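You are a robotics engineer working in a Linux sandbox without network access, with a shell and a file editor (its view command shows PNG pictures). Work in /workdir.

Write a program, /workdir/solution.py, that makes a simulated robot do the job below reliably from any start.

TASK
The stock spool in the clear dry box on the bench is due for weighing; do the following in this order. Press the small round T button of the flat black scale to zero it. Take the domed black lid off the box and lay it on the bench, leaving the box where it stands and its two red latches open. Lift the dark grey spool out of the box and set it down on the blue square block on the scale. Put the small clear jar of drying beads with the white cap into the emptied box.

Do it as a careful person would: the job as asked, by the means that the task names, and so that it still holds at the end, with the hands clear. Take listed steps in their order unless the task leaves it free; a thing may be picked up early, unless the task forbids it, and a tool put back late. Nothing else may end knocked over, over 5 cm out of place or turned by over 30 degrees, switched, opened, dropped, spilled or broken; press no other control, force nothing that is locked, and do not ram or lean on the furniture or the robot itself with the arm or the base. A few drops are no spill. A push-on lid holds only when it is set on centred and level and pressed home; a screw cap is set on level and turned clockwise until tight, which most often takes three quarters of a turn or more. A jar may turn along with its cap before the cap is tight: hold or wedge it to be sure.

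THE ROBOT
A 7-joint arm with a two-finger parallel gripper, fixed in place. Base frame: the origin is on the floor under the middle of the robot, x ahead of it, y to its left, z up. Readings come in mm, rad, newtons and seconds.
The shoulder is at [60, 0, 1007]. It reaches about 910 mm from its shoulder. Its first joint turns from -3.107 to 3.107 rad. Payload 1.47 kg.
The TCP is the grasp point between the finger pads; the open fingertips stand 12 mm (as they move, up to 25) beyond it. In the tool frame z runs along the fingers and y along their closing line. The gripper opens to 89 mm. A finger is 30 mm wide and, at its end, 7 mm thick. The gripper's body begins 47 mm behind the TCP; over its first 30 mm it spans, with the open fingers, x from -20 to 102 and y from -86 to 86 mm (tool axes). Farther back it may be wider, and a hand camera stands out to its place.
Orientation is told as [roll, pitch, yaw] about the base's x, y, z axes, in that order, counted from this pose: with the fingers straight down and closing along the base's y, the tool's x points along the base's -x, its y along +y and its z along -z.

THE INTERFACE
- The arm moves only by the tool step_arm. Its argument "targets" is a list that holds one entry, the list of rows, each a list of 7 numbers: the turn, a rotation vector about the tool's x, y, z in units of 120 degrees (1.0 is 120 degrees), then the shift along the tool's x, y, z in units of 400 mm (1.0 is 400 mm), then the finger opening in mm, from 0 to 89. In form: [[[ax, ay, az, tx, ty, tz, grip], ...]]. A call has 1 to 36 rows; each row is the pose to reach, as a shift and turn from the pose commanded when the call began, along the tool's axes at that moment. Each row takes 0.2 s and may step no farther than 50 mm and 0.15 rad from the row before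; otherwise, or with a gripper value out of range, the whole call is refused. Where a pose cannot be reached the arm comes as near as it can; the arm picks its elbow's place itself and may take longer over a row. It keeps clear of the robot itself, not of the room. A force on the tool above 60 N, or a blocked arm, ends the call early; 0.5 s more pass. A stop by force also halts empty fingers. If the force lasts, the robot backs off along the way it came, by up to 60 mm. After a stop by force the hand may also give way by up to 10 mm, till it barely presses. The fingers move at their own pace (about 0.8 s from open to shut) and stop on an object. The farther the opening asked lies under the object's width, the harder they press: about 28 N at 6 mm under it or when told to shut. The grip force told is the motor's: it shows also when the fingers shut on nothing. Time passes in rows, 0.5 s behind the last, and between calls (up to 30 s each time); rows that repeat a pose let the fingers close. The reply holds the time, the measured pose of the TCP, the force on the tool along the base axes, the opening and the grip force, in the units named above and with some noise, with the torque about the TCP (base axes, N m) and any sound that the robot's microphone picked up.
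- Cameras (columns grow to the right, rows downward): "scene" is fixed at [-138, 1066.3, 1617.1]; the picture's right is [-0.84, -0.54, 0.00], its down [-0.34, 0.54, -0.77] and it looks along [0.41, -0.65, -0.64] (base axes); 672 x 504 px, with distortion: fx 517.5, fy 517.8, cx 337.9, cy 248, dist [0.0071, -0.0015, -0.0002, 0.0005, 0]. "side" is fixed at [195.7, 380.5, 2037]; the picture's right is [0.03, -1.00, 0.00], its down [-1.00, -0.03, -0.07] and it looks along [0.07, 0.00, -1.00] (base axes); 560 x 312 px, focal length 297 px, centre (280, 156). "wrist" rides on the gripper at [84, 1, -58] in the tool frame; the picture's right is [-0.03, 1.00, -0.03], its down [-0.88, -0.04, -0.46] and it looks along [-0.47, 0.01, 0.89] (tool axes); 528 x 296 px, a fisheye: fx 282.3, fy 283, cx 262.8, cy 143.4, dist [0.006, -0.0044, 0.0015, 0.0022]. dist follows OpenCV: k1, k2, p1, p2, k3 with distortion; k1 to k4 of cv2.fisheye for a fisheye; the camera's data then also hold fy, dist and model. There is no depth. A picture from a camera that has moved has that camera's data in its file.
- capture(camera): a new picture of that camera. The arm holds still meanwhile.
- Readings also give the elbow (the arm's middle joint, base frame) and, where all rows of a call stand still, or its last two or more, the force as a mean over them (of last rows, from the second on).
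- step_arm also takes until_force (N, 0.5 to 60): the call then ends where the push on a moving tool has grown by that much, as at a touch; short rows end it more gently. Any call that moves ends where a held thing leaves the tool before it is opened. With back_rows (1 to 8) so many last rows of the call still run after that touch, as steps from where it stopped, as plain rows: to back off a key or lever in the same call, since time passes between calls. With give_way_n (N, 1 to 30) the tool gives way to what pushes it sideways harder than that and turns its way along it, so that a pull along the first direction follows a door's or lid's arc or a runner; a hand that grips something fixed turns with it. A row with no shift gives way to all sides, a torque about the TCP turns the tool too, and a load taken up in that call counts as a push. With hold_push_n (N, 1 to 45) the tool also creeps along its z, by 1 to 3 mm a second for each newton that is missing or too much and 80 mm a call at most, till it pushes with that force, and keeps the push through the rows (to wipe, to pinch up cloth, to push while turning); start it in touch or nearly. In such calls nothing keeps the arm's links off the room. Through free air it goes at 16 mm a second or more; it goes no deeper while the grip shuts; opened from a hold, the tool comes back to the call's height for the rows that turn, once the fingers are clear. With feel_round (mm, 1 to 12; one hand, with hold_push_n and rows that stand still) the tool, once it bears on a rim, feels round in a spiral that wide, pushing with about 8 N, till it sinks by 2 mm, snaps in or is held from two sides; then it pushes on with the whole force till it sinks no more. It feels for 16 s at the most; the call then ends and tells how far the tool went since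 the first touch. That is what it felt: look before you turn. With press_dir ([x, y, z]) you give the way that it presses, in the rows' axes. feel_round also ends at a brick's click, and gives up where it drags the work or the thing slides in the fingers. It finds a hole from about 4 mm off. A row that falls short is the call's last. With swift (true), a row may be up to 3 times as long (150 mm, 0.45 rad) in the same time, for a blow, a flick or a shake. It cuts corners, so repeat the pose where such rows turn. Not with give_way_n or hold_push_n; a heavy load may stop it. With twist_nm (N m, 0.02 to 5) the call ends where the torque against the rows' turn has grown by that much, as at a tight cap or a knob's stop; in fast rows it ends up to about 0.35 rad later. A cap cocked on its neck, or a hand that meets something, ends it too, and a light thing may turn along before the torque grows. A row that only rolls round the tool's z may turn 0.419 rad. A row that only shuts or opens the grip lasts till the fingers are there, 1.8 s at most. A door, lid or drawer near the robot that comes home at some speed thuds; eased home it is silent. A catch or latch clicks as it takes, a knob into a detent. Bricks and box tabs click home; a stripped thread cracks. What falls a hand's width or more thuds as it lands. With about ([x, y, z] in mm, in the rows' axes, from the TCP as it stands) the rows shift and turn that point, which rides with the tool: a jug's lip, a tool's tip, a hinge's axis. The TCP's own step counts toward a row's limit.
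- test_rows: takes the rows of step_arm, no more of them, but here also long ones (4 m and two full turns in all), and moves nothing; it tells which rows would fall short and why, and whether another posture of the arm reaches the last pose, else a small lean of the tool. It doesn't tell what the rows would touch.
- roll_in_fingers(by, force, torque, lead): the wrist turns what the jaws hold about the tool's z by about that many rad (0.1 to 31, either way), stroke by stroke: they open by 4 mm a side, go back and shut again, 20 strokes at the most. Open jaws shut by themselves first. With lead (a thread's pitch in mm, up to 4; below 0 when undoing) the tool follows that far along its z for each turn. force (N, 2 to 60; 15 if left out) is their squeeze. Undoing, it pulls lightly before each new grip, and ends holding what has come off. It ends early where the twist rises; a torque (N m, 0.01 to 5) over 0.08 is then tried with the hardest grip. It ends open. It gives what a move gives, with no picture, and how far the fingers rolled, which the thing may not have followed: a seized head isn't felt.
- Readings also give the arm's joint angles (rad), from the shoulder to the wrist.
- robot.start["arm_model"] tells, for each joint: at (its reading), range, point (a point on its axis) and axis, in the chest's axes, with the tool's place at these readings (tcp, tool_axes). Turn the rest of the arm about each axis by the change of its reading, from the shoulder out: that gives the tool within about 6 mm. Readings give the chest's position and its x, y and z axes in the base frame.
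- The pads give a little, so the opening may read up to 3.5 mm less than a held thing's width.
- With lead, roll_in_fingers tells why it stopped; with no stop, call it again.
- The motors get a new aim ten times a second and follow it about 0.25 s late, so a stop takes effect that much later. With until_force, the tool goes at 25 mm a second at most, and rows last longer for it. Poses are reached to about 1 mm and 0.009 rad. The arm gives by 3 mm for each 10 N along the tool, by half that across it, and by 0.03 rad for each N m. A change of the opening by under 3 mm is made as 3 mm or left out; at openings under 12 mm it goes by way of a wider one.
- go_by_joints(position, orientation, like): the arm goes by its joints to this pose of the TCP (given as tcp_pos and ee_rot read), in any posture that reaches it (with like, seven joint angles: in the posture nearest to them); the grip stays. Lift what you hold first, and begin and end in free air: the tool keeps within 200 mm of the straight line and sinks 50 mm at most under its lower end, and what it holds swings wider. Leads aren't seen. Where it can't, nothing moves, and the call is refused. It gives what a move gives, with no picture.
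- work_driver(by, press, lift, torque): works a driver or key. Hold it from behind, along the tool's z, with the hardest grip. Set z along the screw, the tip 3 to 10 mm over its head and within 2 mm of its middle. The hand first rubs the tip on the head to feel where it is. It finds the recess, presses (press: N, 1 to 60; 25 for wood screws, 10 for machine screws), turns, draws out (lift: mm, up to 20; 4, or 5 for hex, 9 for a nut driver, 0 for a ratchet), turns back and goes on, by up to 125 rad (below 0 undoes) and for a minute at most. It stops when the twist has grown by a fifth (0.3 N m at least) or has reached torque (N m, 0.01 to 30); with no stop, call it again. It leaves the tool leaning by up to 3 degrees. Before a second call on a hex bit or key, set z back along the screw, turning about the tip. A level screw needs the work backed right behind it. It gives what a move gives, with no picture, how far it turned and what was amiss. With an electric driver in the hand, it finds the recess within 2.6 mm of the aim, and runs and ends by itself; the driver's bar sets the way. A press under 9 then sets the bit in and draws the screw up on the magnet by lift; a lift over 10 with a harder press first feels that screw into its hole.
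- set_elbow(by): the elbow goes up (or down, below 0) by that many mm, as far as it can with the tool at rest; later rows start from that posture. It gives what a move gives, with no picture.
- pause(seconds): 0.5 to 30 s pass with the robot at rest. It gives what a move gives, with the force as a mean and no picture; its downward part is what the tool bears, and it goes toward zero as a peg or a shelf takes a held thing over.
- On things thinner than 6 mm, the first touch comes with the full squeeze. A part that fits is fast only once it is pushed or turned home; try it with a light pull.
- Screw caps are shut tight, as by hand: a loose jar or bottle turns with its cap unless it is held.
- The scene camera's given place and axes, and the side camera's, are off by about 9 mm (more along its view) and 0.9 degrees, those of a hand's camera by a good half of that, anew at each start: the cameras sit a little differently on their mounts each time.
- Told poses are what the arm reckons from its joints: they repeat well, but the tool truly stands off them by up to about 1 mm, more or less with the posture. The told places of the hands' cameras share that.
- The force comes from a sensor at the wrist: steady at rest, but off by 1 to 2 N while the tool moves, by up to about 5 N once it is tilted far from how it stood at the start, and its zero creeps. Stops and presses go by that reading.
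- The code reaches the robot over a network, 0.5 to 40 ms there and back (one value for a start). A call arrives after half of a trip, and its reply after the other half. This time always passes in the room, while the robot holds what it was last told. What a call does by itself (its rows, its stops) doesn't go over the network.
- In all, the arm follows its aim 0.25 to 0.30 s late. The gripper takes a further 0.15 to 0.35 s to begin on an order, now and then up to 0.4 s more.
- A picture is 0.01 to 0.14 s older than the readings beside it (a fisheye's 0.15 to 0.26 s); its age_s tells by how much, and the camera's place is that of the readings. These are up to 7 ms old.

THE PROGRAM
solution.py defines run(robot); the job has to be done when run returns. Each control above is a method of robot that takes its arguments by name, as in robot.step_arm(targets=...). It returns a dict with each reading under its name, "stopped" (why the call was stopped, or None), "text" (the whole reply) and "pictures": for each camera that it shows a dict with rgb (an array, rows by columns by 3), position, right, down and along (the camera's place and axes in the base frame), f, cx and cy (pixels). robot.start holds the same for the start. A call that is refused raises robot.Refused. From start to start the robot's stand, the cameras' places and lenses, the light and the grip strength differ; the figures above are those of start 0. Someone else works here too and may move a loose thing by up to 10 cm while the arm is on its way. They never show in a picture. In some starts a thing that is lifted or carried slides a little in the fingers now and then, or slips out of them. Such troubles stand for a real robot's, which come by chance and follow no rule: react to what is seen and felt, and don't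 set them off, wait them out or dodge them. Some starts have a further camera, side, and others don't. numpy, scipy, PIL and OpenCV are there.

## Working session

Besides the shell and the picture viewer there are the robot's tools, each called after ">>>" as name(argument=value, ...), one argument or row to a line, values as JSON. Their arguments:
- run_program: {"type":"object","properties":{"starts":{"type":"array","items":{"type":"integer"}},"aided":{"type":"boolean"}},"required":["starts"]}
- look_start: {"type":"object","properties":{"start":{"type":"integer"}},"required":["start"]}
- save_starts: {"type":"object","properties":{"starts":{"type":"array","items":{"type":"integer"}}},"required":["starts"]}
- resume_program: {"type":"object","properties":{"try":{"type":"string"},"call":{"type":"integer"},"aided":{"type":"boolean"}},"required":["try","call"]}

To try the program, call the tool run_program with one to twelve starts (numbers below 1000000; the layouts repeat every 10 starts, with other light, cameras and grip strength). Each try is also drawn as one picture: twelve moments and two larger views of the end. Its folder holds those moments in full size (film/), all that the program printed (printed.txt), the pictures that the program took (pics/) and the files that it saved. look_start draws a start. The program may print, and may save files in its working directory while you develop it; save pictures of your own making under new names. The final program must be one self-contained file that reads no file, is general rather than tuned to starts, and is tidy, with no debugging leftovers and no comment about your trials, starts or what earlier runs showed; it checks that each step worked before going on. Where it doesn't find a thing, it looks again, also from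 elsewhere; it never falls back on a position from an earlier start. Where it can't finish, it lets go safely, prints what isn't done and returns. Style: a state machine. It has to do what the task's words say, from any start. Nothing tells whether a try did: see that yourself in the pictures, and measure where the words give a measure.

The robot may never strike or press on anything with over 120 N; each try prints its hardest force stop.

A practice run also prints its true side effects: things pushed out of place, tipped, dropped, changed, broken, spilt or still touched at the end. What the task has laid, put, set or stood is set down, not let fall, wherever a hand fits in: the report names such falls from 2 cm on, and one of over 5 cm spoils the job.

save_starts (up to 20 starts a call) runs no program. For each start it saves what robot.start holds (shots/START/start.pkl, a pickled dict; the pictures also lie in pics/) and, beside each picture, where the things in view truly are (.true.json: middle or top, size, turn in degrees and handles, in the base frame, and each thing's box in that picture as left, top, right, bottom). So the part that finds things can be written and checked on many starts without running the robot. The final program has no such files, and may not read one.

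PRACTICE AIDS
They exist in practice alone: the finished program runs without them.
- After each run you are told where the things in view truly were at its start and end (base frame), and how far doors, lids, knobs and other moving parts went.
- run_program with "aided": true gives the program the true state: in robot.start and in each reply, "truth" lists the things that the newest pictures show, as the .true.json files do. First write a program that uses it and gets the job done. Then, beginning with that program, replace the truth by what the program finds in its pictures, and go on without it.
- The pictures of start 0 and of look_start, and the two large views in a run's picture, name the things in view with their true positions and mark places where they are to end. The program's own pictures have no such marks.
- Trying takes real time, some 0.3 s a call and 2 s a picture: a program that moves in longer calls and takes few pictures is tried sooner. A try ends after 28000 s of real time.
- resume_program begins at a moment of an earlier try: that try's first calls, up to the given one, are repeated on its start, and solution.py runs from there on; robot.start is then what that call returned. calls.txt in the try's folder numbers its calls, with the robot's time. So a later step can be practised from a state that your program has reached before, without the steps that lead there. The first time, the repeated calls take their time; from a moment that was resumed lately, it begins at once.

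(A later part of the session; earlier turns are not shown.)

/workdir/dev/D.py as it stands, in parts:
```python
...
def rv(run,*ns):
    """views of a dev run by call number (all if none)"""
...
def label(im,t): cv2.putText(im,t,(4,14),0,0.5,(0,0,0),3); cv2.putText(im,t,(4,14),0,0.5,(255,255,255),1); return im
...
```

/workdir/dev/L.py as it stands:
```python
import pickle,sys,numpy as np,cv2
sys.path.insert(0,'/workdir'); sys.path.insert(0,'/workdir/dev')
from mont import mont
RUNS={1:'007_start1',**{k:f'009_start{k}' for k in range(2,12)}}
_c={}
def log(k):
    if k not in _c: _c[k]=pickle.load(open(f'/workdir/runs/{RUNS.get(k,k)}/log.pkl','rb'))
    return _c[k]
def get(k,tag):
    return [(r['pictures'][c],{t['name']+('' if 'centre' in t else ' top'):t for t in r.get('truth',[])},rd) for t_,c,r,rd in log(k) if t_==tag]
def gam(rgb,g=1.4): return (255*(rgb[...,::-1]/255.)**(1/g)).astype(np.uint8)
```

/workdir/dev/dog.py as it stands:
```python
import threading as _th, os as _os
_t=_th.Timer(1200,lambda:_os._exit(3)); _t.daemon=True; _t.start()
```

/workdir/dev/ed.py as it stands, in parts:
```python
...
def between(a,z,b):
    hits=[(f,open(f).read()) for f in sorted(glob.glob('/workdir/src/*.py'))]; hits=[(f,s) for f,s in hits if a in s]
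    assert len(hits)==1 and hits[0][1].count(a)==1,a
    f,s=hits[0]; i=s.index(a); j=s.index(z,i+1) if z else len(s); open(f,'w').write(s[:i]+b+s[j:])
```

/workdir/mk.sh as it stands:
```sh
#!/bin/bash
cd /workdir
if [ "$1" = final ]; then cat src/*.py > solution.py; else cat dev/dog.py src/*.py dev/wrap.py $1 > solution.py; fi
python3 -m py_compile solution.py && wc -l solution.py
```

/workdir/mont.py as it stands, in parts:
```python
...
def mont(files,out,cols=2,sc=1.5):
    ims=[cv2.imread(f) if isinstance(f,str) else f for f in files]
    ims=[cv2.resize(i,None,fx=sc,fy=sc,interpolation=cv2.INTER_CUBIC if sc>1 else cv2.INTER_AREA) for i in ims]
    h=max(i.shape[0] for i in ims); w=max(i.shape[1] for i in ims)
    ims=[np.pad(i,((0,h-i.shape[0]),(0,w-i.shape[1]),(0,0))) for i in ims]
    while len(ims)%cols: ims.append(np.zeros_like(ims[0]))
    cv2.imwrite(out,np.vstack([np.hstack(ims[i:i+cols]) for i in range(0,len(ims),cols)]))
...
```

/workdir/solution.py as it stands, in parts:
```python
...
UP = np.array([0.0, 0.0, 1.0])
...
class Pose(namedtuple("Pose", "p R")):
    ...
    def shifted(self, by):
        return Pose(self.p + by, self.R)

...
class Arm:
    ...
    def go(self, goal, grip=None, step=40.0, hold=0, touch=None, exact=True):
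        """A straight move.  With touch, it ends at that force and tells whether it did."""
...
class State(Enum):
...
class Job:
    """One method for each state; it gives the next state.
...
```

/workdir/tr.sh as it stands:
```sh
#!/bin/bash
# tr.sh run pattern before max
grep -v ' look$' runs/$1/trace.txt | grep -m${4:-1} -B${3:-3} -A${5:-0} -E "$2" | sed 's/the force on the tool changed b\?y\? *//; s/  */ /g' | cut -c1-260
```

>>> run_program(
  starts=[70,71,72,73,74,75,76,77,78,79],
)

```text
start 70: the program ran to its end; ended at 232 s after 143 calls; force stops 0; side effects: none; picture: runs/037_start70/film.png
truly, at the start (base frame, mm): kitchen scale tare button middle [568.0, 154.0, 872.0], slid to -0.0 (shut 0.0, open 2.0); rear dry box middle [242.0, 579.0, 940.0], turned -41.0 degrees; filament spool middle [242.0, 579.0, 961.0], turned 49.0 degrees; weighing riser top [599.0, 290.0, 901.0], turned -63.0 degrees; desiccant jar middle [21.0, 705.0, 917.0], turned -41.0 degrees; rear dry box top [242.0, 579.0, 863.0], turned -41.0 degrees; rear dry box right latch middle [302.0, 527.0, 1033.0], turned to 60.0 degrees (shut 0.0, open 60.0); rear dry box lid middle [242.0, 579.0, 1056.0], turned -41.0 degrees; rear dry box left latch middle [182.0, 631.0, 1033.0], turned to 60.0 degrees (shut 0.0, open 60.0)
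truly, at the end (base frame, mm): kitchen scale tare button middle [568.0, 154.0, 872.0], slid to -0.0 (shut 0.0, open 2.0); rear dry box middle [241.0, 578.0, 940.0], turned -41.0 degrees; filament spool middle [595.0, 288.0, 1001.0], turned 50.0 degrees; weighing riser top [598.0, 290.0, 901.0], turned -63.0 degrees; desiccant jar middle [242.0, 577.0, 929.0], turned 6.0 degrees; rear dry box right latch middle [301.0, 525.0, 1033.0], turned to 60.0 degrees (shut 0.0, open 60.0); rear dry box left latch middle [181.0, 630.0, 1033.0], turned to 60.0 degrees (shut 0.0, open 60.0); jar lid middle [242.0, 578.0, 989.0], turned 7.0 degrees; rear dry box lid middle [409.0, 420.0, 882.0], turned -41.0 degrees; sanding block middle [406.0, 721.0, 868.0], turned -22.0 degrees; nail brush middle [306.0, 824.0, 870.0], turned -105.0 degrees; printed clip middle [491.0, 616.0, 861.0], turned 153.0 degrees; sponge middle [164.0, 856.0, 869.0]
truly, parts that move: kitchen scale tare button slides from 0 (shut) to 2 (open) mm: -0 at the start, -0 to 0.9 on the way, -0 at the end; rear dry box right latch turns from 0 (shut) to 60 (open) degrees: 60 at the start, 60 to 60 on the way, 60 at the end; rear dry box left latch turns from 0 (shut) to 60 (open) degrees: 60 at the start, 60 to 60 on the way, 60 at the end; tool drawer slides from 0 (shut) to 380 (open) mm: 36.1 at the start, 36.1 to 36.1 on the way, 36.1 at the end; dryer heat dial turns from -50 (shut) to 50 (open) degrees: -50 at the start, -50 to -50 on the way, -50 at the end

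start 71: the program ran to its end; ended at 299 s after 191 calls; force stops 0; side effects: none; picture: runs/037_start71/film.png
truly, at the start (base frame, mm): kitchen scale tare button middle [545.0, 60.0, 867.0], slid to -0.0 (shut 0.0, open 2.0); rear dry box middle [304.0, 538.0, 935.0], turned -52.0 degrees; filament spool middle [304.0, 538.0, 956.0], turned 39.0 degrees; weighing riser top [604.0, 148.0, 896.0], turned -42.0 degrees; desiccant jar middle [110.0, 703.0, 912.0], turned -52.0 degrees; rear dry box top [304.0, 538.0, 858.0], turned -52.0 degrees; rear dry box lid middle [304.0, 538.0, 1051.0], turned -52.0 degrees; rear dry box left latch middle [255.0, 600.0, 1028.0], turned to 60.0 degrees (shut 0.0, open 60.0); rear dry box right latch middle [353.0, 475.0, 1028.0], turned to 60.0 degrees (shut 0.0, open 60.0)
truly, at the end (base frame, mm): kitchen scale tare button middle [545.0, 60.0, 867.0], slid to -0.0 (shut 0.0, open 2.0); rear dry box middle [304.0, 538.0, 935.0], turned -52.0 degrees; filament spool middle [596.0, 143.0, 996.0], turned 38.0 degrees; weighing riser top [604.0, 148.0, 896.0], turned -42.0 degrees; desiccant jar middle [304.0, 537.0, 922.0], turned -63.0 degrees; rear dry box right latch middle [353.0, 475.0, 1028.0], turned to 59.9 degrees (shut 0.0, open 60.0); rear dry box left latch middle [255.0, 600.0, 1028.0], turned to 60.0 degrees (shut 0.0, open 60.0); jar lid middle [303.0, 537.0, 982.0], turned -63.0 degrees; rear dry box lid middle [439.0, 350.0, 877.0], turned -52.0 degrees; printed clip middle [509.0, 526.0, 856.0], turned 111.0 degrees; sanding block middle [520.0, 639.0, 863.0], turned -14.0 degrees; nail brush middle [441.0, 767.0, 865.0], turned -75.0 degrees; sponge middle [313.0, 817.0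, 864.0]
truly, parts that move: kitchen scale tare button slides from 0 (shut) to 2 (open) mm: -0 at the start, -0 to 1.6 on the way, -0 at the end; rear dry box left latch turns from 0 (shut) to 60 (open) degrees: 60 at the start, 60 to 60 on the way, 60 at the end; rear dry box right latch turns from 0 (shut) to 60 (open) degrees: 60 at the start, 59.8 to 60 on the way, 59.9 at the end; tool drawer slides from 0 (shut) to 380 (open) mm: 27.5 at the start, 27.5 to 27.5 on the way, 27.5 at the end; spares drawer slides from 0 (shut) to 380 (open) mm: 0 at the start, 0 to 0 on the way, 0 at the end; dryer heat dial turns from -50 (shut) to 50 (open) degrees: -50 at the start, -50 to -50 on the way, -50 at the end; dryer start key slides from 0 (shut) to 2 (open) mm: -0 at the start, -0 to -0 on the way, -0 at the end

start 72: the program ran to its end; ended at 235 s after 146 calls; force stops 0; side effects: none; picture: runs/037_start72/film.png
truly, at the start (base frame, mm): kitchen scale tare button middle [589.0, 100.0, 874.0], slid to -0.0 (shut 0.0, open 2.0); rear dry box middle [319.0, 562.0, 942.0], turned -48.0 degrees; filament spool middle [319.0, 562.0, 962.0], turned 42.0 degrees; weighing riser top [643.0, 222.0, 902.0], turned 15.0 degrees; desiccant jar middle [115.0, 716.0, 919.0], turned -48.0 degrees; rear dry box right latch middle [372.0, 503.0, 1035.0], turned to 60.0 degrees (shut 0.0, open 60.0); rear dry box lid middle [319.0, 562.0, 1058.0], turned -48.0 degrees; rear dry box left latch middle [266.0, 622.0, 1035.0], turned to 60.0 degrees (shut 0.0, open 60.0)
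truly, at the end (base frame, mm): kitchen scale tare button middle [589.0, 100.0, 874.0], slid to -0.0 (shut 0.0, open 2.0); rear dry box middle [319.0, 562.0, 942.0], turned -48.0 degrees; filament spool middle [640.0, 219.0, 1003.0], turned 42.0 degrees; weighing riser top [643.0, 222.0, 902.0], turned 15.0 degrees; desiccant jar middle [323.0, 567.0, 926.0], turned -2.0 degrees; rear dry box left latch middle [266.0, 622.0, 1035.0], turned to 60.0 degrees (shut 0.0, open 60.0); rear dry box right latch middle [372.0, 503.0, 1035.0], turned to 60.0 degrees (shut 0.0, open 60.0); jar lid middle [328.0, 572.0, 985.0], turned -2.0 degrees; rear dry box lid middle [463.0, 384.0, 883.0], turned -48.0 degrees; nail brush middle [359.0, 770.0, 872.0], turned -43.0 degrees; printed clip middle [521.0, 606.0, 863.0], turned 163.0 degrees; sanding block middle [494.0, 685.0, 870.0], turned 2.0 degrees; sponge middle [277.0, 846.0, 871.0]
truly, parts that move: kitchen scale tare button slides from 0 (shut) to 2 (open) mm: -0 at the start, -0 to 1.3 on the way, -0 at the end; rear dry box right latch turns from 0 (shut) to 60 (open) degrees: 60 at the start, 60 to 60 on the way, 60 at the end; rear dry box left latch turns from 0 (shut) to 60 (open) degrees: 60 at the start, 60 to 60 on the way, 60 at the end; tool drawer slides from 0 (shut) to 380 (open) mm: 0 at the start, 0 to 0 on the way, 0 at the end; spares drawer slides from 0 (shut) to 380 (open) mm: 0 at the start, 0 to 0 on the way, 0 at the end; dryer heat dial turns from -50 (shut) to 50 (open) degrees: -50 at the start, -50 to -50 on the way, -50 at the end

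start 73: the program ran to its end; ended at 213 s after 138 calls; force stops 0; side effects: none; picture: runs/037_start73/film.png
truly, at the start (base frame, mm): kitchen scale tare button middle [598.0, 102.0, 866.0], slid to -0.0 (shut 0.0, open 2.0); rear dry box middle [304.0, 549.0, 934.0], turned -45.0 degrees; filament spool middle [304.0, 549.0, 954.0], turned 45.0 degrees; weighing riser top [642.0, 230.0, 894.0], turned 98.0 degrees; desiccant jar middle [92.0, 691.0, 911.0], turned -45.0 degrees; rear dry box top [304.0, 549.0, 857.0], turned -45.0 degrees; rear dry box right latch middle [360.0, 493.0, 1026.0], turned to 60.0 degrees (shut 0.0, open 60.0); rear dry box lid middle [304.0, 549.0, 1050.0], turned -45.0 degrees; weighing riser middle [642.0, 230.0, 880.0], turned 102.0 degrees; kitchen scale middle [621.0, 201.0, 856.0], turned -45.0 degrees; rear dry box left latch middle [248.0, 605.0, 1026.0], turned to 60.0 degrees (shut 0.0, open 60.0)
truly, at the end (base frame, mm): kitchen scale tare button middle [598.0, 102.0, 866.0], slid to -0.0 (shut 0.0, open 2.0); rear dry box middle [305.0, 549.0, 934.0], turned -45.0 degrees; filament spool middle [647.0, 235.0, 995.0], turned -135.0 degrees; weighing riser top [642.0, 230.0, 894.0], turned 98.0 degrees; desiccant jar middle [300.0, 544.0, 918.0], turned 2.0 degrees; rear dry box left latch middle [249.0, 605.0, 1026.0], turned to 60.0 degrees (shut 0.0, open 60.0); rear dry box right latch middle [360.0, 492.0, 1026.0], turned to 60.0 degrees (shut 0.0, open 60.0); jar lid middle [294.0, 540.0, 977.0], turned 3.0 degrees; rear dry box lid middle [459.0, 379.0, 875.0], turned -45.0 degrees; printed clip middle [512.0, 547.0, 855.0], turned -18.0 degrees; sanding block middle [513.0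, 653.0, 862.0], turned -29.0 degrees; sponge middle [247.0, 824.0, 863.0]; nail brush middle [420.0, 794.0, 864.0], turned -114.0 degrees
truly, parts that move: kitchen scale tare button slides from 0 (shut) to 2 (open) mm: -0 at the start, -0 to 0.2 on the way, -0 at the end; rear dry box right latch turns from 0 (shut) to 60 (open) degrees: 60 at the start, 60 to 60 on the way, 60 at the end; rear dry box left latch turns from 0 (shut) to 60 (open) degrees: 60 at the start, 60 to 60 on the way, 60 at the end; tool drawer slides from 0 (shut) to 380 (open) mm: 0 at the start, 0 to 0 on the way, 0 at the end; spares drawer slides from 0 (shut) to 380 (open) mm: 65.1 at the start, 65.1 to 65.1 on the way, 65.1 at the end; dryer heat dial turns from -50 (shut) to 50 (open) degrees: -50 at the start, -50 to -50 on the way, -50 at the end

start 74: the program ran to its end; ended at 224 s after 139 calls; force stops 0; side effects: none; picture: runs/037_start74/film.png
truly, at the start (base frame, mm): kitchen scale tare button middle [581.0, 161.0, 860.0], slid to -0.0 (shut 0.0, open 2.0); rear dry box middle [302.0, 619.0, 928.0], turned -47.0 degrees; filament spool middle [302.0, 619.0, 949.0], turned 43.0 degrees; weighing riser top [628.0, 286.0, 889.0], turned 112.0 degrees; desiccant jar middle [96.0, 768.0, 905.0], turned -47.0 degrees; rear dry box right latch middle [356.0, 560.0, 1021.0], turned to 60.0 degrees (shut 0.0, open 60.0); rear dry box lid middle [302.0, 619.0, 1044.0], turned -47.0 degrees
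truly, at the end (base frame, mm): kitchen scale tare button middle [581.0, 161.0, 860.0], slid to -0.0 (shut 0.0, open 2.0); rear dry box middle [302.0, 618.0, 928.0], turned -47.0 degrees; filament spool middle [625.0, 283.0, 989.0], turned 43.0 degrees; weighing riser top [628.0, 286.0, 889.0], turned 112.0 degrees; desiccant jar middle [302.0, 618.0, 917.0], turned -2.0 degrees; rear dry box left latch middle [248.0, 676.0, 1021.0], turned to 60.0 degrees (shut 0.0, open 60.0); rear dry box right latch middle [356.0, 560.0, 1021.0], turned to 60.0 degrees (shut 0.0, open 60.0); jar lid middle [301.0, 618.0, 977.0], turned -2.0 degrees; rear dry box lid middle [459.0, 437.0, 870.0], turned -47.0 degrees; printed clip middle [487.0, 588.0, 849.0], turned -171.0 degrees; nail brush middle [381.0, 827.0, 858.0], turned -139.0 degrees; sanding block middle [498.0, 743.0, 856.0], turned -34.0 degrees
truly, parts that move: kitchen scale tare button slides from 0 (shut) to 2 (open) mm: -0 at the start, -0 to 1.1 on the way, -0 at the end; rear dry box right latch turns from 0 (shut) to 60 (open) degrees: 60 at the start, 60 to 60 on the way, 60 at the end; rear dry box left latch turns from 0 (shut) to 60 (open) degrees: 60 at the start, 60 to 60 on the way, 60 at the end; tool drawer slides from 0 (shut) to 380 (open) mm: 67 at the start, 67 to 67 on the way, 67 at the end; spares drawer slides from 0 (shut) to 380 (open) mm: 0 at the start, 0 to 0 on the way, 0 at the end; dryer heat dial turns from -50 (shut) to 50 (open) degrees: -50 at the start, -50 to -50 on the way, -50 at the end

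start 75: the program ran to its end; ended at 238 s after 148 calls; force stops 0; side effects: none; picture: runs/037_start75/film.png
truly, at the start (base frame, mm): kitchen scale tare button middle [629.0, 50.0, 864.0], slid to -0.0 (shut 0.0, open 2.0); rear dry box middle [365.0, 516.0, 932.0], turned -49.0 degrees; filament spool middle [365.0, 516.0, 953.0], turned 41.0 degrees; weighing riser top [679.0, 181.0, 893.0], turned -48.0 degrees; desiccant jar middle [164.0, 672.0, 909.0], turned -49.0 degrees; rear dry box right latch middle [417.0, 456.0, 1025.0], turned to 60.0 degrees (shut 0.0, open 60.0); rear dry box lid middle [365.0, 516.0, 1048.0], turned -49.0 degrees; rear dry box left latch middle [313.0, 576.0, 1025.0], turned to 60.0 degrees (shut 0.0, open 60.0)
truly, at the end (base frame, mm): kitchen scale tare button middle [629.0, 50.0, 864.0], slid to -0.0 (shut 0.0, open 2.0); rear dry box middle [366.0, 516.0, 932.0], turned -49.0 degrees; filament spool middle [676.0, 176.0, 993.0], turned 40.0 degrees; weighing riser top [679.0, 180.0, 893.0], turned -48.0 degrees; desiccant jar middle [369.0, 515.0, 920.0], turned 0.0 degrees; rear dry box left latch middle [314.0, 576.0, 1025.0], turned to 60.0 degrees (shut 0.0, open 60.0); rear dry box right latch middle [418.0, 455.0, 1025.0], turned to 60.0 degrees (shut 0.0, open 60.0); jar lid middle [371.0, 517.0, 980.0], turned 0.0 degrees; rear dry box lid middle [508.0, 336.0, 874.0], turned -49.0 degrees; sanding block middle [530.0, 632.0, 860.0], turned 13.0 degrees; printed clip middle [601.0, 550.0, 853.0], turned -172.0 degrees; nail brush middle [433.0, 778.0, 862.0], turned -85.0 degrees; sponge middle [324.0, 794.0, 862.0]
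truly, parts that move: kitchen scale tare button slides from 0 (shut) to 2 (open) mm: -0 at the start, -0 to 1.4 on the way, -0 at the end; rear dry box right latch turns from 0 (shut) to 60 (open) degrees: 60 at the start, 60 to 60 on the way, 60 at the end; rear dry box left latch turns from 0 (shut) to 60 (open) degrees: 60 at the start, 60 to 60 on the way, 60 at the end; tool drawer slides from 0 (shut) to 380 (open) mm: 0 at the start, 0 to 0 on the way, 0 at the end; spares drawer slides from 0 (shut) to 380 (open) mm: 0 at the start, 0 to 0 on the way, 0 at the end; dryer heat dial turns from -50 (shut) to 50 (open) degrees: -50 at the start, -50 to -50 on the way, -50 at the end

start 76: the program ran to its end; ended at 236 s after 142 calls; force stops 0; side effects: none; picture: runs/037_start76/film.png
truly, at the start (base frame, mm): kitchen scale tare button middle [640.0, 185.0, 874.0], slid to -0.0 (shut 0.0, open 2.0); rear dry box middle [318.0, 613.0, 942.0], turned -42.0 degrees; filament spool middle [318.0, 613.0, 963.0], turned 49.0 degrees; weighing riser top [683.0, 307.0, 903.0], turned 90.0 degrees; desiccant jar middle [98.0, 742.0, 919.0], turned -42.0 degrees; rear dry box right latch middle [377.0, 560.0, 1035.0], turned to 60.0 degrees (shut 0.0, open 60.0); rear dry box lid middle [318.0, 613.0, 1058.0], turned -42.0 degrees
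truly, at the end (base frame, mm): kitchen scale tare button middle [640.0, 185.0, 874.0], slid to -0.0 (shut 0.0, open 2.0); rear dry box middle [318.0, 611.0, 942.0], turned -42.0 degrees; filament spool middle [680.0, 303.0, 1003.0], turned 48.0 degrees; weighing riser top [684.0, 306.0, 903.0], turned 90.0 degrees; desiccant jar middle [323.0, 615.0, 926.0], turned 10.0 degrees; rear dry box right latch middle [377.0, 558.0, 1035.0], turned to 60.0 degrees (shut 0.0, open 60.0); rear dry box left latch middle [259.0, 664.0, 1035.0], turned to 60.0 degrees (shut 0.0, open 60.0); jar lid middle [327.0, 620.0, 986.0], turned 10.0 degrees; rear dry box lid middle [485.0, 452.0, 884.0], turned -42.0 degrees; printed clip middle [515.0, 665.0, 863.0], turned -17.0 degrees; sanding block middle [466.0, 749.0, 870.0], turned 20.0 degrees; nail brush middle [411.0, 822.0, 872.0], turned -137.0 degrees
truly, parts that move: kitchen scale tare button slides from 0 (shut) to 2 (open) mm: -0 at the start, -0 to -0 on the way, -0 at the end; rear dry box right latch turns from 0 (shut) to 60 (open) degrees: 60 at the start, 60 to 60 on the way, 60 at the end; rear dry box left latch turns from 0 (shut) to 60 (open) degrees: 60 at the start, 60 to 60 on the way, 60 at the end; tool drawer slides from 0 (shut) to 380 (open) mm: 0 at the start, 0 to 0 on the way, 0 at the end; spares drawer slides from 0 (shut) to 380 (open) mm: 0 at the start, 0 to 0 on the way, 0 at the end; dryer heat dial turns from -50 (shut) to 50 (open) degrees: -50 at the start, -50 to -50 on the way, -50 at the end

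start 77: the program ran to its end; ended at 226 s after 143 calls; force stops 0; side effects: none; picture: runs/037_start77/film.png
truly, at the start (base frame, mm): kitchen scale tare button middle [635.0, 170.0, 875.0], slid to -0.0 (shut 0.0, open 2.0); rear dry box middle [305.0, 592.0, 943.0], turned -41.0 degrees; filament spool middle [305.0, 592.0, 963.0], turned 50.0 degrees; weighing riser top [652.0, 300.0, 903.0], turned -144.0 degrees; desiccant jar middle [83.0, 717.0, 920.0], turned -41.0 degrees; rear dry box lid middle [305.0, 592.0, 1059.0], turned -41.0 degrees; rear dry box left latch middle [245.0, 644.0, 1036.0], turned to 60.0 degrees (shut 0.0, open 60.0); rear dry box right latch middle [365.0, 540.0, 1036.0], turned to 60.0 degrees (shut 0.0, open 60.0); jar lid middle [83.0, 717.0, 980.0], turned -41.0 degrees
truly, at the end (base frame, mm): kitchen scale tare button middle [635.0, 170.0, 875.0], slid to -0.0 (shut 0.0, open 2.0); rear dry box middle [305.0, 590.0, 943.0], turned -40.0 degrees; filament spool middle [648.0, 297.0, 1004.0], turned 49.0 degrees; weighing riser top [652.0, 300.0, 903.0], turned -144.0 degrees; desiccant jar middle [309.0, 595.0, 927.0], turned 10.0 degrees; rear dry box left latch middle [245.0, 642.0, 1036.0], turned to 60.0 degrees (shut 0.0, open 60.0); rear dry box right latch middle [366.0, 539.0, 1036.0], turned to 60.0 degrees (shut 0.0, open 60.0); jar lid middle [313.0, 601.0, 986.0], turned 11.0 degrees; nail brush middle [345.0, 789.0, 873.0], turned -128.0 degrees; rear dry box lid middle [473.0, 434.0, 884.0], turned -41.0 degrees; sanding block middle [480.0, 703.0, 871.0], turned 55.0 degrees; printed clip middle [545.0, 615.0, 864.0], turned 126.0 degrees
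truly, parts that move: kitchen scale tare button slides from 0 (shut) to 2 (open) mm: -0 at the start, -0 to 1.8 on the way, -0 at the end; rear dry box left latch turns from 0 (shut) to 60 (open) degrees: 60 at the start, 60 to 60 on the way, 60 at the end; rear dry box right latch turns from 0 (shut) to 60 (open) degrees: 60 at the start, 60 to 60 on the way, 60 at the end; tool drawer slides from 0 (shut) to 380 (open) mm: 0 at the start, 0 to 0 on the way, 0 at the end; spares drawer slides from 0 (shut) to 380 (open) mm: 0 at the start, 0 to 0 on the way, 0 at the end; dryer heat dial turns from -50 (shut) to 50 (open) degrees: -50 at the start, -50 to -50 on the way, -50 at the end; dryer start key slides from 0 (shut) to 2 (open) mm: -0 at the start, -0 to -0 on the way, -0 at the end

start 78: the program ran to its end; ended at 229 s after 148 calls; force stops 0; side effects: none; picture: runs/037_start78/film.png
truly, at the start (base frame, mm): kitchen scale tare button middle [546.0, 225.0, 879.0], slid to -0.0 (shut 0.0, open 2.0); rear dry box middle [208.0, 640.0, 946.0], turned -39.0 degrees; filament spool middle [208.0, 640.0, 967.0], turned 51.0 degrees; weighing riser top [563.0, 347.0, 907.0], turned -94.0 degrees; desiccant jar middle [-17.0, 761.0, 923.0], turned -39.0 degrees; rear dry box top [208.0, 640.0, 869.0], turned -39.0 degrees; rear dry box right latch middle [269.0, 590.0, 1039.0], turned to 60.0 degrees (shut 0.0, open 60.0); rear dry box lid middle [208.0, 640.0, 1062.0], turned -39.0 degrees; rear dry box left latch middle [147.0, 691.0, 1039.0], turned to 60.0 degrees (shut 0.0, open 60.0)
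truly, at the end (base frame, mm): kitchen scale tare button middle [546.0, 225.0, 879.0], slid to -0.0 (shut 0.0, open 2.0); rear dry box middle [208.0, 640.0, 946.0], turned -40.0 degrees; filament spool middle [559.0, 341.0, 1007.0], turned 50.0 degrees; weighing riser top [563.0, 347.0, 907.0], turned -94.0 degrees; desiccant jar middle [204.0, 635.0, 930.0], turned 6.0 degrees; rear dry box left latch middle [147.0, 690.0, 1039.0], turned to 60.0 degrees (shut 0.0, open 60.0); rear dry box right latch middle [269.0, 589.0, 1039.0], turned to 60.0 degrees (shut 0.0, open 60.0); jar lid middle [199.0, 630.0, 990.0], turned 6.0 degrees; rear dry box lid middle [379.0, 484.0, 888.0], turned -40.0 degrees; printed clip middle [407.0, 697.0, 867.0], turned 169.0 degrees; sanding block middle [348.0, 803.0, 874.0], turned 25.0 degrees; nail brush middle [266.0, 913.0, 876.0], turned -125.0 degrees; sponge middle [147.0, 939.0, 876.0]
truly, parts that move: kitchen scale tare button slides from 0 (shut) to 2 (open) mm: -0 at the start, -0 to -0 on the way, -0 at the end; rear dry box right latch turns from 0 (shut) to 60 (open) degrees: 60 at the start, 60 to 60 on the way, 60 at the end; rear dry box left latch turns from 0 (shut) to 60 (open) degrees: 60 at the start, 60 to 60 on the way, 60 at the end; tool drawer slides from 0 (shut) to 380 (open) mm: 43.9 at the start, 43.9 to 43.9 on the way, 43.9 at the end; dryer heat dial turns from -50 (shut) to 50 (open) degrees: -50 at the start, -50 to -50 on the way, -50 at the end

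start 79: the program ran to its end; ended at 230 s after 144 calls; force stops 0; side effects: none; picture: runs/037_start79/film.png
truly, at the start (base frame, mm): kitchen scale tare button middle [591.0, 130.0, 867.0], slid to -0.0 (shut 0.0, open 2.0); rear dry box middle [330.0, 598.0, 935.0], turned -49.0 degrees; filament spool middle [330.0, 598.0, 956.0], turned 41.0 degrees; weighing riser top [642.0, 254.0, 895.0], turned -91.0 degrees; desiccant jar middle [129.0, 755.0, 912.0], turned -49.0 degrees; rear dry box lid middle [330.0, 598.0, 1051.0], turned -49.0 degrees; rear dry box left latch middle [278.0, 658.0, 1028.0], turned to 60.0 degrees (shut 0.0, open 60.0)
truly, at the end (base frame, mm): kitchen scale tare button middle [591.0, 130.0, 867.0], slid to -0.0 (shut 0.0, open 2.0); rear dry box middle [331.0, 598.0, 935.0], turned -50.0 degrees; filament spool middle [639.0, 249.0, 996.0], turned 41.0 degrees; weighing riser top [642.0, 254.0, 895.0], turned -91.0 degrees; desiccant jar middle [326.0, 594.0, 919.0], turned -4.0 degrees; rear dry box right latch middle [382.0, 538.0, 1028.0], turned to 60.0 degrees (shut 0.0, open 60.0); rear dry box left latch middle [279.0, 658.0, 1028.0], turned to 60.0 degrees (shut 0.0, open 60.0); jar lid middle [320.0, 591.0, 978.0], turned -4.0 degrees; rear dry box lid middle [474.0, 416.0, 876.0], turned -49.0 degrees; printed clip middle [521.0, 574.0, 856.0], turned 180.0 degrees; sanding block middle [519.0, 678.0, 863.0], turned -18.0 degrees; nail brush middle [456.0, 805.0, 865.0], turned -143.0 degrees
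truly, parts that move: kitchen scale tare button slides from 0 (shut) to 2 (open) mm: -0 at the start, -0 to 1.2 on the way, -0 at the end; rear dry box left latch turns from 0 (shut) to 60 (open) degrees: 60 at the start, 60 to 60 on the way, 60 at the end; rear dry box right latch turns from 0 (shut) to 60 (open) degrees: 60 at the start, 60 to 60 on the way, 60 at the end; tool drawer slides from 0 (shut) to 380 (open) mm: 41.1 at the start, 41.1 to 41.1 on the way, 41.1 at the end; spares drawer slides from 0 (shut) to 380 (open) mm: 0 at the start, 0 to 0 on the way, 0 at the end; dryer heat dial turns from -50 (shut) to 50 (open) degrees: -50 at the start, -50 to -50 on the way, -50 at the end; dryer start key slides from 0 (shut) to 2 (open) mm: -0 at the start, -0 to -0 on the way, -0 at the end
```

```bash
cd /workdir && for d in runs/037_*; do echo -n "$d: "; cat $d/printed.txt | head -3; echo; done; ls runs/037_start76/pics runs/037_start71/pics | grep -v json | tr '\n' ' '; cat runs/037_start76/pics/$(ls runs/037_start76/pics | grep json | sed -n 12p) | tr -d ' \n' | cut -c1-600
```

```text
runs/037_start70: 
runs/037_start71: 
runs/037_start72: 
runs/037_start73: 
runs/037_start74: 
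runs/037_start75: 
runs/037_start76: 
runs/037_start77: 
runs/037_start78: 
runs/037_start79: 
runs/037_start71/pics: 000_scene.png 000_side.png 000_wrist.png 003_wrist.png 007_wrist.png 010_wrist.png 014_wrist.png 017_wrist.png 021_wrist.png 024_wrist.png 028_wrist.png 031_wrist.png 039_wrist.png 042_wrist.png 049_wrist.png 056_wrist.png 060_wrist.png 064_wrist.png 067_wrist.png 089_wrist.png 092_wrist.png 096_wrist.png 099_wrist.png 103_wrist.png 112_wrist.png 113_scene.png 118_scene.png 123_wrist.png 127_wrist.png 131_wrist.png 135_wrist.png 138_wrist.png 148_wrist.png 152_wrist.png 155_wrist.png 162_wrist.png 179_wrist.png 185_wrist.png 195_wrist.png 198_wrist.png 201_wrist.png 211_wrist.png 212_wrist.png 224_wrist.png  runs/037_start76/pics: 000_scene.png 000_side.png 000_wrist.png 005_wrist.png 008_wrist.png 012_wrist.png 015_wrist.png 018_wrist.png 023_wrist.png 027_wrist.png 031_wrist.png 034_wrist.png 039_wrist.png 043_wrist.png 049_wrist.png 061_wrist.png 065_wrist.png 069_wrist.png 072_wrist.png 094_wrist.png 097_wrist.png 101_wrist.png 104_wrist.png 108_wrist.png 117_wrist.png 118_scene.png 123_scene.png 129_wrist.png 133_wrist.png 137_wrist.png 144_wrist.png 148_wrist.png 158_wrist.png 159_wrist.png 172_wrist.png {"position":[278.6,503.3,1252.2],"right":[-0.4808,-0.8738,-0.0721],"down":[-0.7998,0.4708,-0.3724],"along":[0.3594,-0.1213,-0.9253],"f":305.5,"cx":266.8,"cy":152.4,"fy":306.3,"dist":[-0.0482,-0.0015,-0.0018,0.0025],"model":"fisheye","age_s":0.223}
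```

View /workdir/runs/037_start71/film.png

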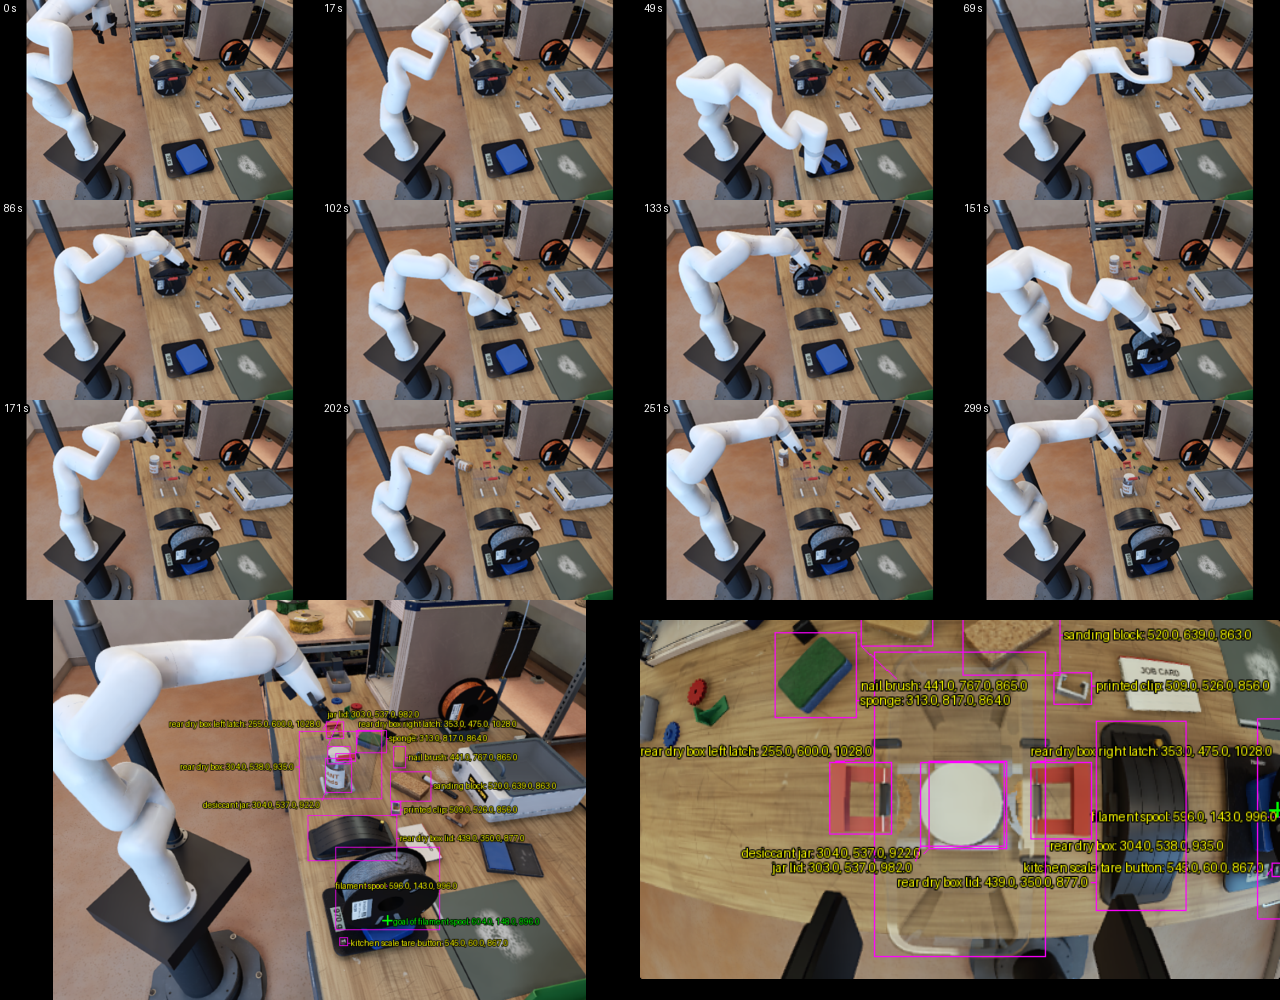

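```bash
cd /workdir && cat > dev/disp.py <<'E'
import sys,glob,json,cv2,numpy as np
sys.path.insert(0,'/workdir/dev')
from D import label,mont
ims=[]
for d in sorted(glob.glob(f'/workdir/runs/{sys.argv[1]}_*')):
    fs=sorted(glob.glob(d+'/pics/*_wrist.png'))
    for k,t in ((11,'before'),(12,'after')):
        im=cv2.imread(fs[k])[...,::-1]; h,w=im.shape[:2]
        im=cv2.resize(im[int(.15*h):int(.85*h),int(.1*w):int(.7*w)],(320,210)); ims.append(label(im.copy(),d.split('start')[1]+' '+t))
mont(ims,'/workdir/v/m.png',4,1.0)
E
python3 dev/disp.py 037
```

```text
(no output)
```

View /workdir/v/m.png

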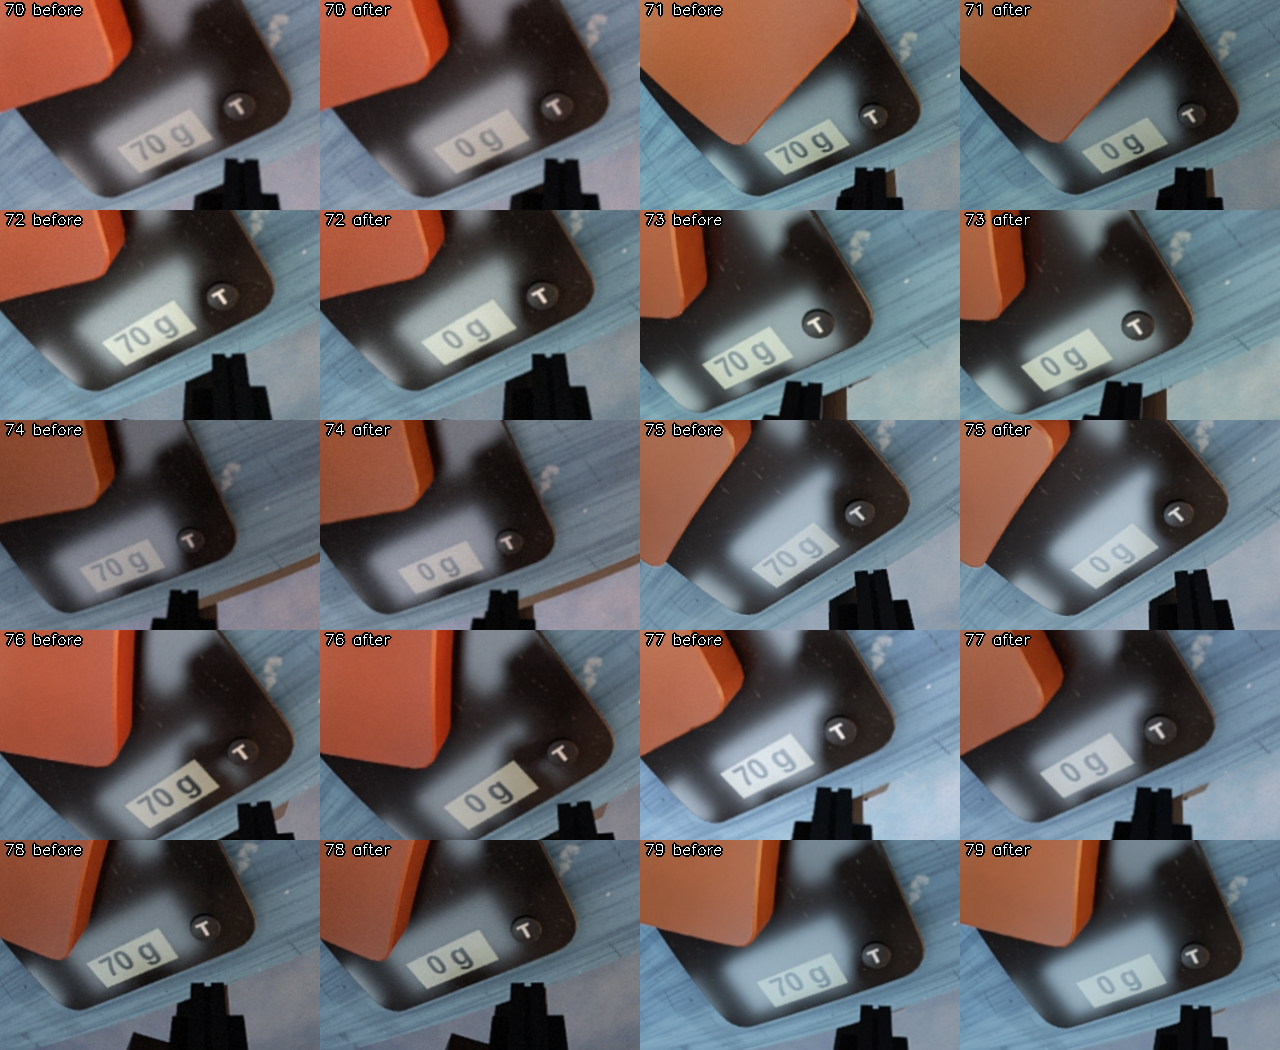

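```bash
cd /workdir && cp solution.py sol_037.py && rm -rf src_bak_037 && cp -r src src_bak_037 && for s in 50 53 56 58; do ./tr.sh 035_start$s "STATE check_zero" 3 1 0; done; cat > /tmp/e.py <<'E'
import sys; sys.path.insert(0,'dev'); from ed import *
between('''        force = min(45, 11 + 6''','''        arm.go(above, step=20, hold=1)''','''        depth = 4 + 2 * self.visits[State.PRESS_TARE]
        arm.go(touching.shifted(UP * 12), step=12)
        stopped = arm.go(touching.shifted(-UP * depth), step=1.5, touch=15 + 1.5 * depth)
        pressed = stopped or arm.reply["wrist_force"][2] > 3
''')
E
python3 /tmp/e.py; cat > dev/tareonly.py <<'E'

Job.find_lid=lambda self: State.DONE
E
./mk.sh dev/tareonly.py
```

```text
 37 50.6 [567 154 910] st 479 F [-0.3, -0.7, -0.3] g 0.0 
 38 54.3 [568 155 897] st 475 F [-1.0, -0.4, 3.3] g 0.0 u11 row 16: click 
 39 55.9 [568 153 957] st 495 F [0.1, 0.1, -0.1] g 0.0 
STATE check_zero
 37 54.0 [595 100 902] st 490 F [-0.3, -0.3, -0.1] g 0.0 
 38 57.5 [596 100 890] st 487 F [-1.1, 0.0, 2.9] g 0.0 u11 row 15: click 
 39 59.8 [598 101 951] st 511 F [-0.1, 0.1, 0.2] g 0.0 
STATE check_zero
 38 50.0 [641 186 911] st 554 F [-0.1, 0.1, 0.3] g 0.0 
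 39 53.5 [641 185 898] st 551 F [-0.5, 0.5, 1.8] g 0.0 u11 row 15: click 
 40 55.1 [641 187 960] st 570 F [-0.2, 0.3, -0.2] g 0.0 
STATE check_zero
 38 53.8 [545 223 917] st 485 F [0.5, -0.3, -0.2] g 0.0 
 39 57.5 [546 223 904] st 479 F [-0.7, -0.3, 2.9] g 0.0 u11 row 16: click 
 40 58.9 [546 223 962] st 502 F [0.0, 0.1, -0.1] g 0.0 
STATE check_zero
1429 solution.py
```

>>> run_program(
  starts=[73,76,78,75],
  aided=true,
)

```text
start 73: the program ran to its end; ended at 57 s after 43 calls; force stops 0; side effects: none; picture: runs/038_start73/film.png
truly, at the start (base frame, mm): kitchen scale tare button middle [598.0, 102.0, 866.0], slid to -0.0 (shut 0.0, open 2.0); rear dry box middle [304.0, 549.0, 934.0], turned -45.0 degrees; filament spool middle [304.0, 549.0, 954.0], turned 45.0 degrees; weighing riser top [642.0, 230.0, 894.0], turned 98.0 degrees; desiccant jar middle [92.0, 691.0, 911.0], turned -45.0 degrees; rear dry box top [304.0, 549.0, 857.0], turned -45.0 degrees; rear dry box right latch middle [360.0, 493.0, 1026.0], turned to 60.0 degrees (shut 0.0, open 60.0); rear dry box lid middle [304.0, 549.0, 1050.0], turned -45.0 degrees; weighing riser middle [642.0, 230.0, 880.0], turned 102.0 degrees; kitchen scale middle [621.0, 201.0, 856.0], turned -45.0 degrees; rear dry box left latch middle [248.0, 605.0, 1026.0], turned to 60.0 degrees (shut 0.0, open 60.0)
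truly, at the end (base frame, mm): kitchen scale tare button middle [598.0, 102.0, 866.0], slid to -0.0 (shut 0.0, open 2.0); rear dry box middle [304.0, 549.0, 934.0], turned -45.0 degrees; filament spool middle [304.0, 549.0, 954.0], turned 45.0 degrees; weighing riser top [642.0, 230.0, 894.0], turned 98.0 degrees; desiccant jar middle [92.0, 691.0, 911.0], turned -45.0 degrees; rear dry box top [304.0, 549.0, 857.0], turned -45.0 degrees; weighing riser middle [642.0, 230.0, 880.0], turned 102.0 degrees; kitchen scale middle [621.0, 201.0, 856.0], turned -45.0 degrees
truly, parts that move: kitchen scale tare button slides from 0 (shut) to 2 (open) mm: -0 at the start, -0 to 1 on the way, -0 at the end; rear dry box right latch turns from 0 (shut) to 60 (open) degrees: 60 at the start, 60 to 60 on the way, 60 at the end; rear dry box left latch turns from 0 (shut) to 60 (open) degrees: 60 at the start, 60 to 60 on the way, 60 at the end; tool drawer slides from 0 (shut) to 380 (open) mm: 0 at the start, 0 to 0 on the way, 0 at the end; spares drawer slides from 0 (shut) to 380 (open) mm: 65.1 at the start, 65.1 to 65.1 on the way, 65.1 at the end
smooth

start 76: the program ran to its end; ended at 136 s after 97 calls; force stops 0; side effects: none; picture: runs/038_start76/film.png
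truly, at the start (base frame, mm): kitchen scale tare button middle [640.0, 185.0, 874.0], slid to -0.0 (shut 0.0, open 2.0); rear dry box middle [318.0, 613.0, 942.0], turned -42.0 degrees; filament spool middle [318.0, 613.0, 963.0], turned 49.0 degrees; weighing riser top [683.0, 307.0, 903.0], turned 90.0 degrees; desiccant jar middle [98.0, 742.0, 919.0], turned -42.0 degrees; rear dry box right latch middle [377.0, 560.0, 1035.0], turned to 60.0 degrees (shut 0.0, open 60.0); rear dry box lid middle [318.0, 613.0, 1058.0], turned -42.0 degrees
truly, at the end (base frame, mm): kitchen scale tare button middle [643.0, 186.0, 874.0], slid to -0.0 (shut 0.0, open 2.0); rear dry box middle [318.0, 613.0, 942.0], turned -42.0 degrees; filament spool middle [318.0, 613.0, 963.0], turned 49.0 degrees; weighing riser top [684.0, 308.0, 903.0], turned 91.0 degrees; desiccant jar middle [98.0, 742.0, 919.0], turned -42.0 degrees; rear dry box top [318.0, 613.0, 865.0], turned -42.0 degrees; weighing riser middle [684.0, 308.0, 888.0], turned 95.0 degrees; kitchen scale middle [658.0, 287.0, 864.0], turned -41.0 degrees
truly, parts that move: kitchen scale tare button slides from 0 (shut) to 2 (open) mm: -0 at the start, -0 to 1 on the way, -0 at the end; rear dry box right latch turns from 0 (shut) to 60 (open) degrees: 60 at the start, 60 to 60 on the way, 60 at the end; rear dry box left latch turns from 0 (shut) to 60 (open) degrees: 60 at the start, 60 to 60 on the way, 60 at the end; tool drawer slides from 0 (shut) to 380 (open) mm: 0 at the start, 0 to 0 on the way, 0 at the end; spares drawer slides from 0 (shut) to 380 (open) mm: 0 at the start, 0 to 0 on the way, 0 at the end
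smooth

start 78: the program ran to its end; ended at 56 s after 43 calls; force stops 0; side effects: none; picture: runs/038_start78/film.png
truly, at the start (base frame, mm): kitchen scale tare button middle [546.0, 225.0, 879.0], slid to -0.0 (shut 0.0, open 2.0); rear dry box middle [208.0, 640.0, 946.0], turned -39.0 degrees; filament spool middle [208.0, 640.0, 967.0], turned 51.0 degrees; weighing riser top [563.0, 347.0, 907.0], turned -94.0 degrees; desiccant jar middle [-17.0, 761.0, 923.0], turned -39.0 degrees; rear dry box top [208.0, 640.0, 869.0], turned -39.0 degrees; rear dry box right latch middle [269.0, 590.0, 1039.0], turned to 60.0 degrees (shut 0.0, open 60.0); rear dry box lid middle [208.0, 640.0, 1062.0], turned -39.0 degrees; rear dry box left latch middle [147.0, 691.0, 1039.0], turned to 60.0 degrees (shut 0.0, open 60.0)
truly, at the end (base frame, mm): kitchen scale tare button middle [546.0, 225.0, 879.0], slid to -0.0 (shut 0.0, open 2.0); rear dry box middle [208.0, 640.0, 946.0], turned -39.0 degrees; filament spool middle [208.0, 640.0, 967.0], turned 51.0 degrees; weighing riser top [563.0, 347.0, 907.0], turned -94.0 degrees; desiccant jar middle [-17.0, 761.0, 923.0], turned -39.0 degrees; rear dry box top [208.0, 640.0, 869.0], turned -39.0 degrees; weighing riser middle [563.0, 347.0, 892.0], turned -90.0 degrees; kitchen scale middle [558.0, 326.0, 868.0], turned -39.0 degrees
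truly, parts that move: kitchen scale tare button slides from 0 (shut) to 2 (open) mm: -0 at the start, -0 to 0.9 on the way, -0 at the end; rear dry box right latch turns from 0 (shut) to 60 (open) degrees: 60 at the start, 60 to 60 on the way, 60 at the end; rear dry box left latch turns from 0 (shut) to 60 (open) degrees: 60 at the start, 60 to 60 on the way, 60 at the end; tool drawer slides from 0 (shut) to 380 (open) mm: 43.9 at the start, 43.9 to 43.9 on the way, 43.9 at the end
smooth

start 75: the program ran to its end; ended at 69 s after 49 calls; force stops 0; side effects: none; picture: runs/038_start75/film.png
truly, at the start (base frame, mm): kitchen scale tare button middle [629.0, 50.0, 864.0], slid to -0.0 (shut 0.0, open 2.0); rear dry box middle [365.0, 516.0, 932.0], turned -49.0 degrees; filament spool middle [365.0, 516.0, 953.0], turned 41.0 degrees; weighing riser top [679.0, 181.0, 893.0], turned -48.0 degrees; desiccant jar middle [164.0, 672.0, 909.0], turned -49.0 degrees; rear dry box right latch middle [417.0, 456.0, 1025.0], turned to 60.0 degrees (shut 0.0, open 60.0); rear dry box lid middle [365.0, 516.0, 1048.0], turned -49.0 degrees; rear dry box left latch middle [313.0, 576.0, 1025.0], turned to 60.0 degrees (shut 0.0, open 60.0)
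truly, at the end (base frame, mm): kitchen scale tare button middle [629.0, 50.0, 864.0], slid to -0.0 (shut 0.0, open 2.0); rear dry box middle [365.0, 516.0, 932.0], turned -49.0 degrees; filament spool middle [365.0, 516.0, 953.0], turned 41.0 degrees; weighing riser top [679.0, 181.0, 893.0], turned -48.0 degrees; desiccant jar middle [164.0, 672.0, 909.0], turned -49.0 degrees; rear dry box top [365.0, 516.0, 855.0], turned -49.0 degrees; weighing riser middle [679.0, 181.0, 878.0], turned -44.0 degrees; kitchen scale middle [658.0, 148.0, 854.0], turned -49.0 degrees; rear dry box right latch middle [417.0, 456.0, 1025.0], turned to 60.0 degrees (shut 0.0, open 60.0)
truly, parts that move: kitchen scale tare button slides from 0 (shut) to 2 (open) mm: -0 at the start, -0 to 2 on the way, -0 at the end; rear dry box right latch turns from 0 (shut) to 60 (open) degrees: 60 at the start, 60 to 60 on the way, 60 at the end; rear dry box left latch turns from 0 (shut) to 60 (open) degrees: 60 at the start, 60 to 60 on the way, 60 at the end; tool drawer slides from 0 (shut) to 380 (open) mm: 0 at the start, 0 to 0 on the way, 0 at the end; spares drawer slides from 0 (shut) to 380 (open) mm: 0 at the start, 0 to 0 on the way, 0 at the end
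smooth
```

```bash
cd /workdir && for s in 73 76 78 75; do echo == $s; grep -E " u[0-9]" runs/038_start$s/trace.txt | cut -c1-170; done; cat > /tmp/a.py <<'E'
import sys; sys.path.insert(0,'dev')
from D import *
vs=rv('038_start76','check_zero')[::2]+rv('038_start75','check_zero')
def c(v):
    im=v.rgb; h,w=im.shape[:2]
    return label(cv2.resize(im[int(.15*h):int(.85*h),int(.1*w):int(.7*w)],(320,210)).copy(),v.tag)
mont([c(v) for v in vs],'v/m.png',4,1)
E
python3 /tmp/a.py
```

```text
== 73
   38 49.2 [597 101 891] st 487 F [-3.0, -1.8, 7.3] g 0.0 u24  click  
== 76
   38 49.1 [640 185 900] st 550 F [-3.4, -0.3, 7.8] g 0.0 u24    
   58 80.8 [641 185 899] st 550 F [-4.2, -0.9, 9.7] g 0.0 u27    
   73 102.0 [641 185 899] st 551 F [-4.4, -0.4, 10.7] g 0.0 u30    
   88 122.6 [642 185 898] st 550 F [-4.6, -1.2, 13.9] g 0.0 u33  click   <scale moved [2. 1. 0.] tilt 0.0>
== 78
   38 48.6 [547 224 903] st 482 F [-3.1, -2.9, 9.5] g 0.0 u24  click  
== 75
   40 55.2 [629  48 888] st 511 F [-4.6, -0.5, 8.9] g 0.0 u24  click  
```

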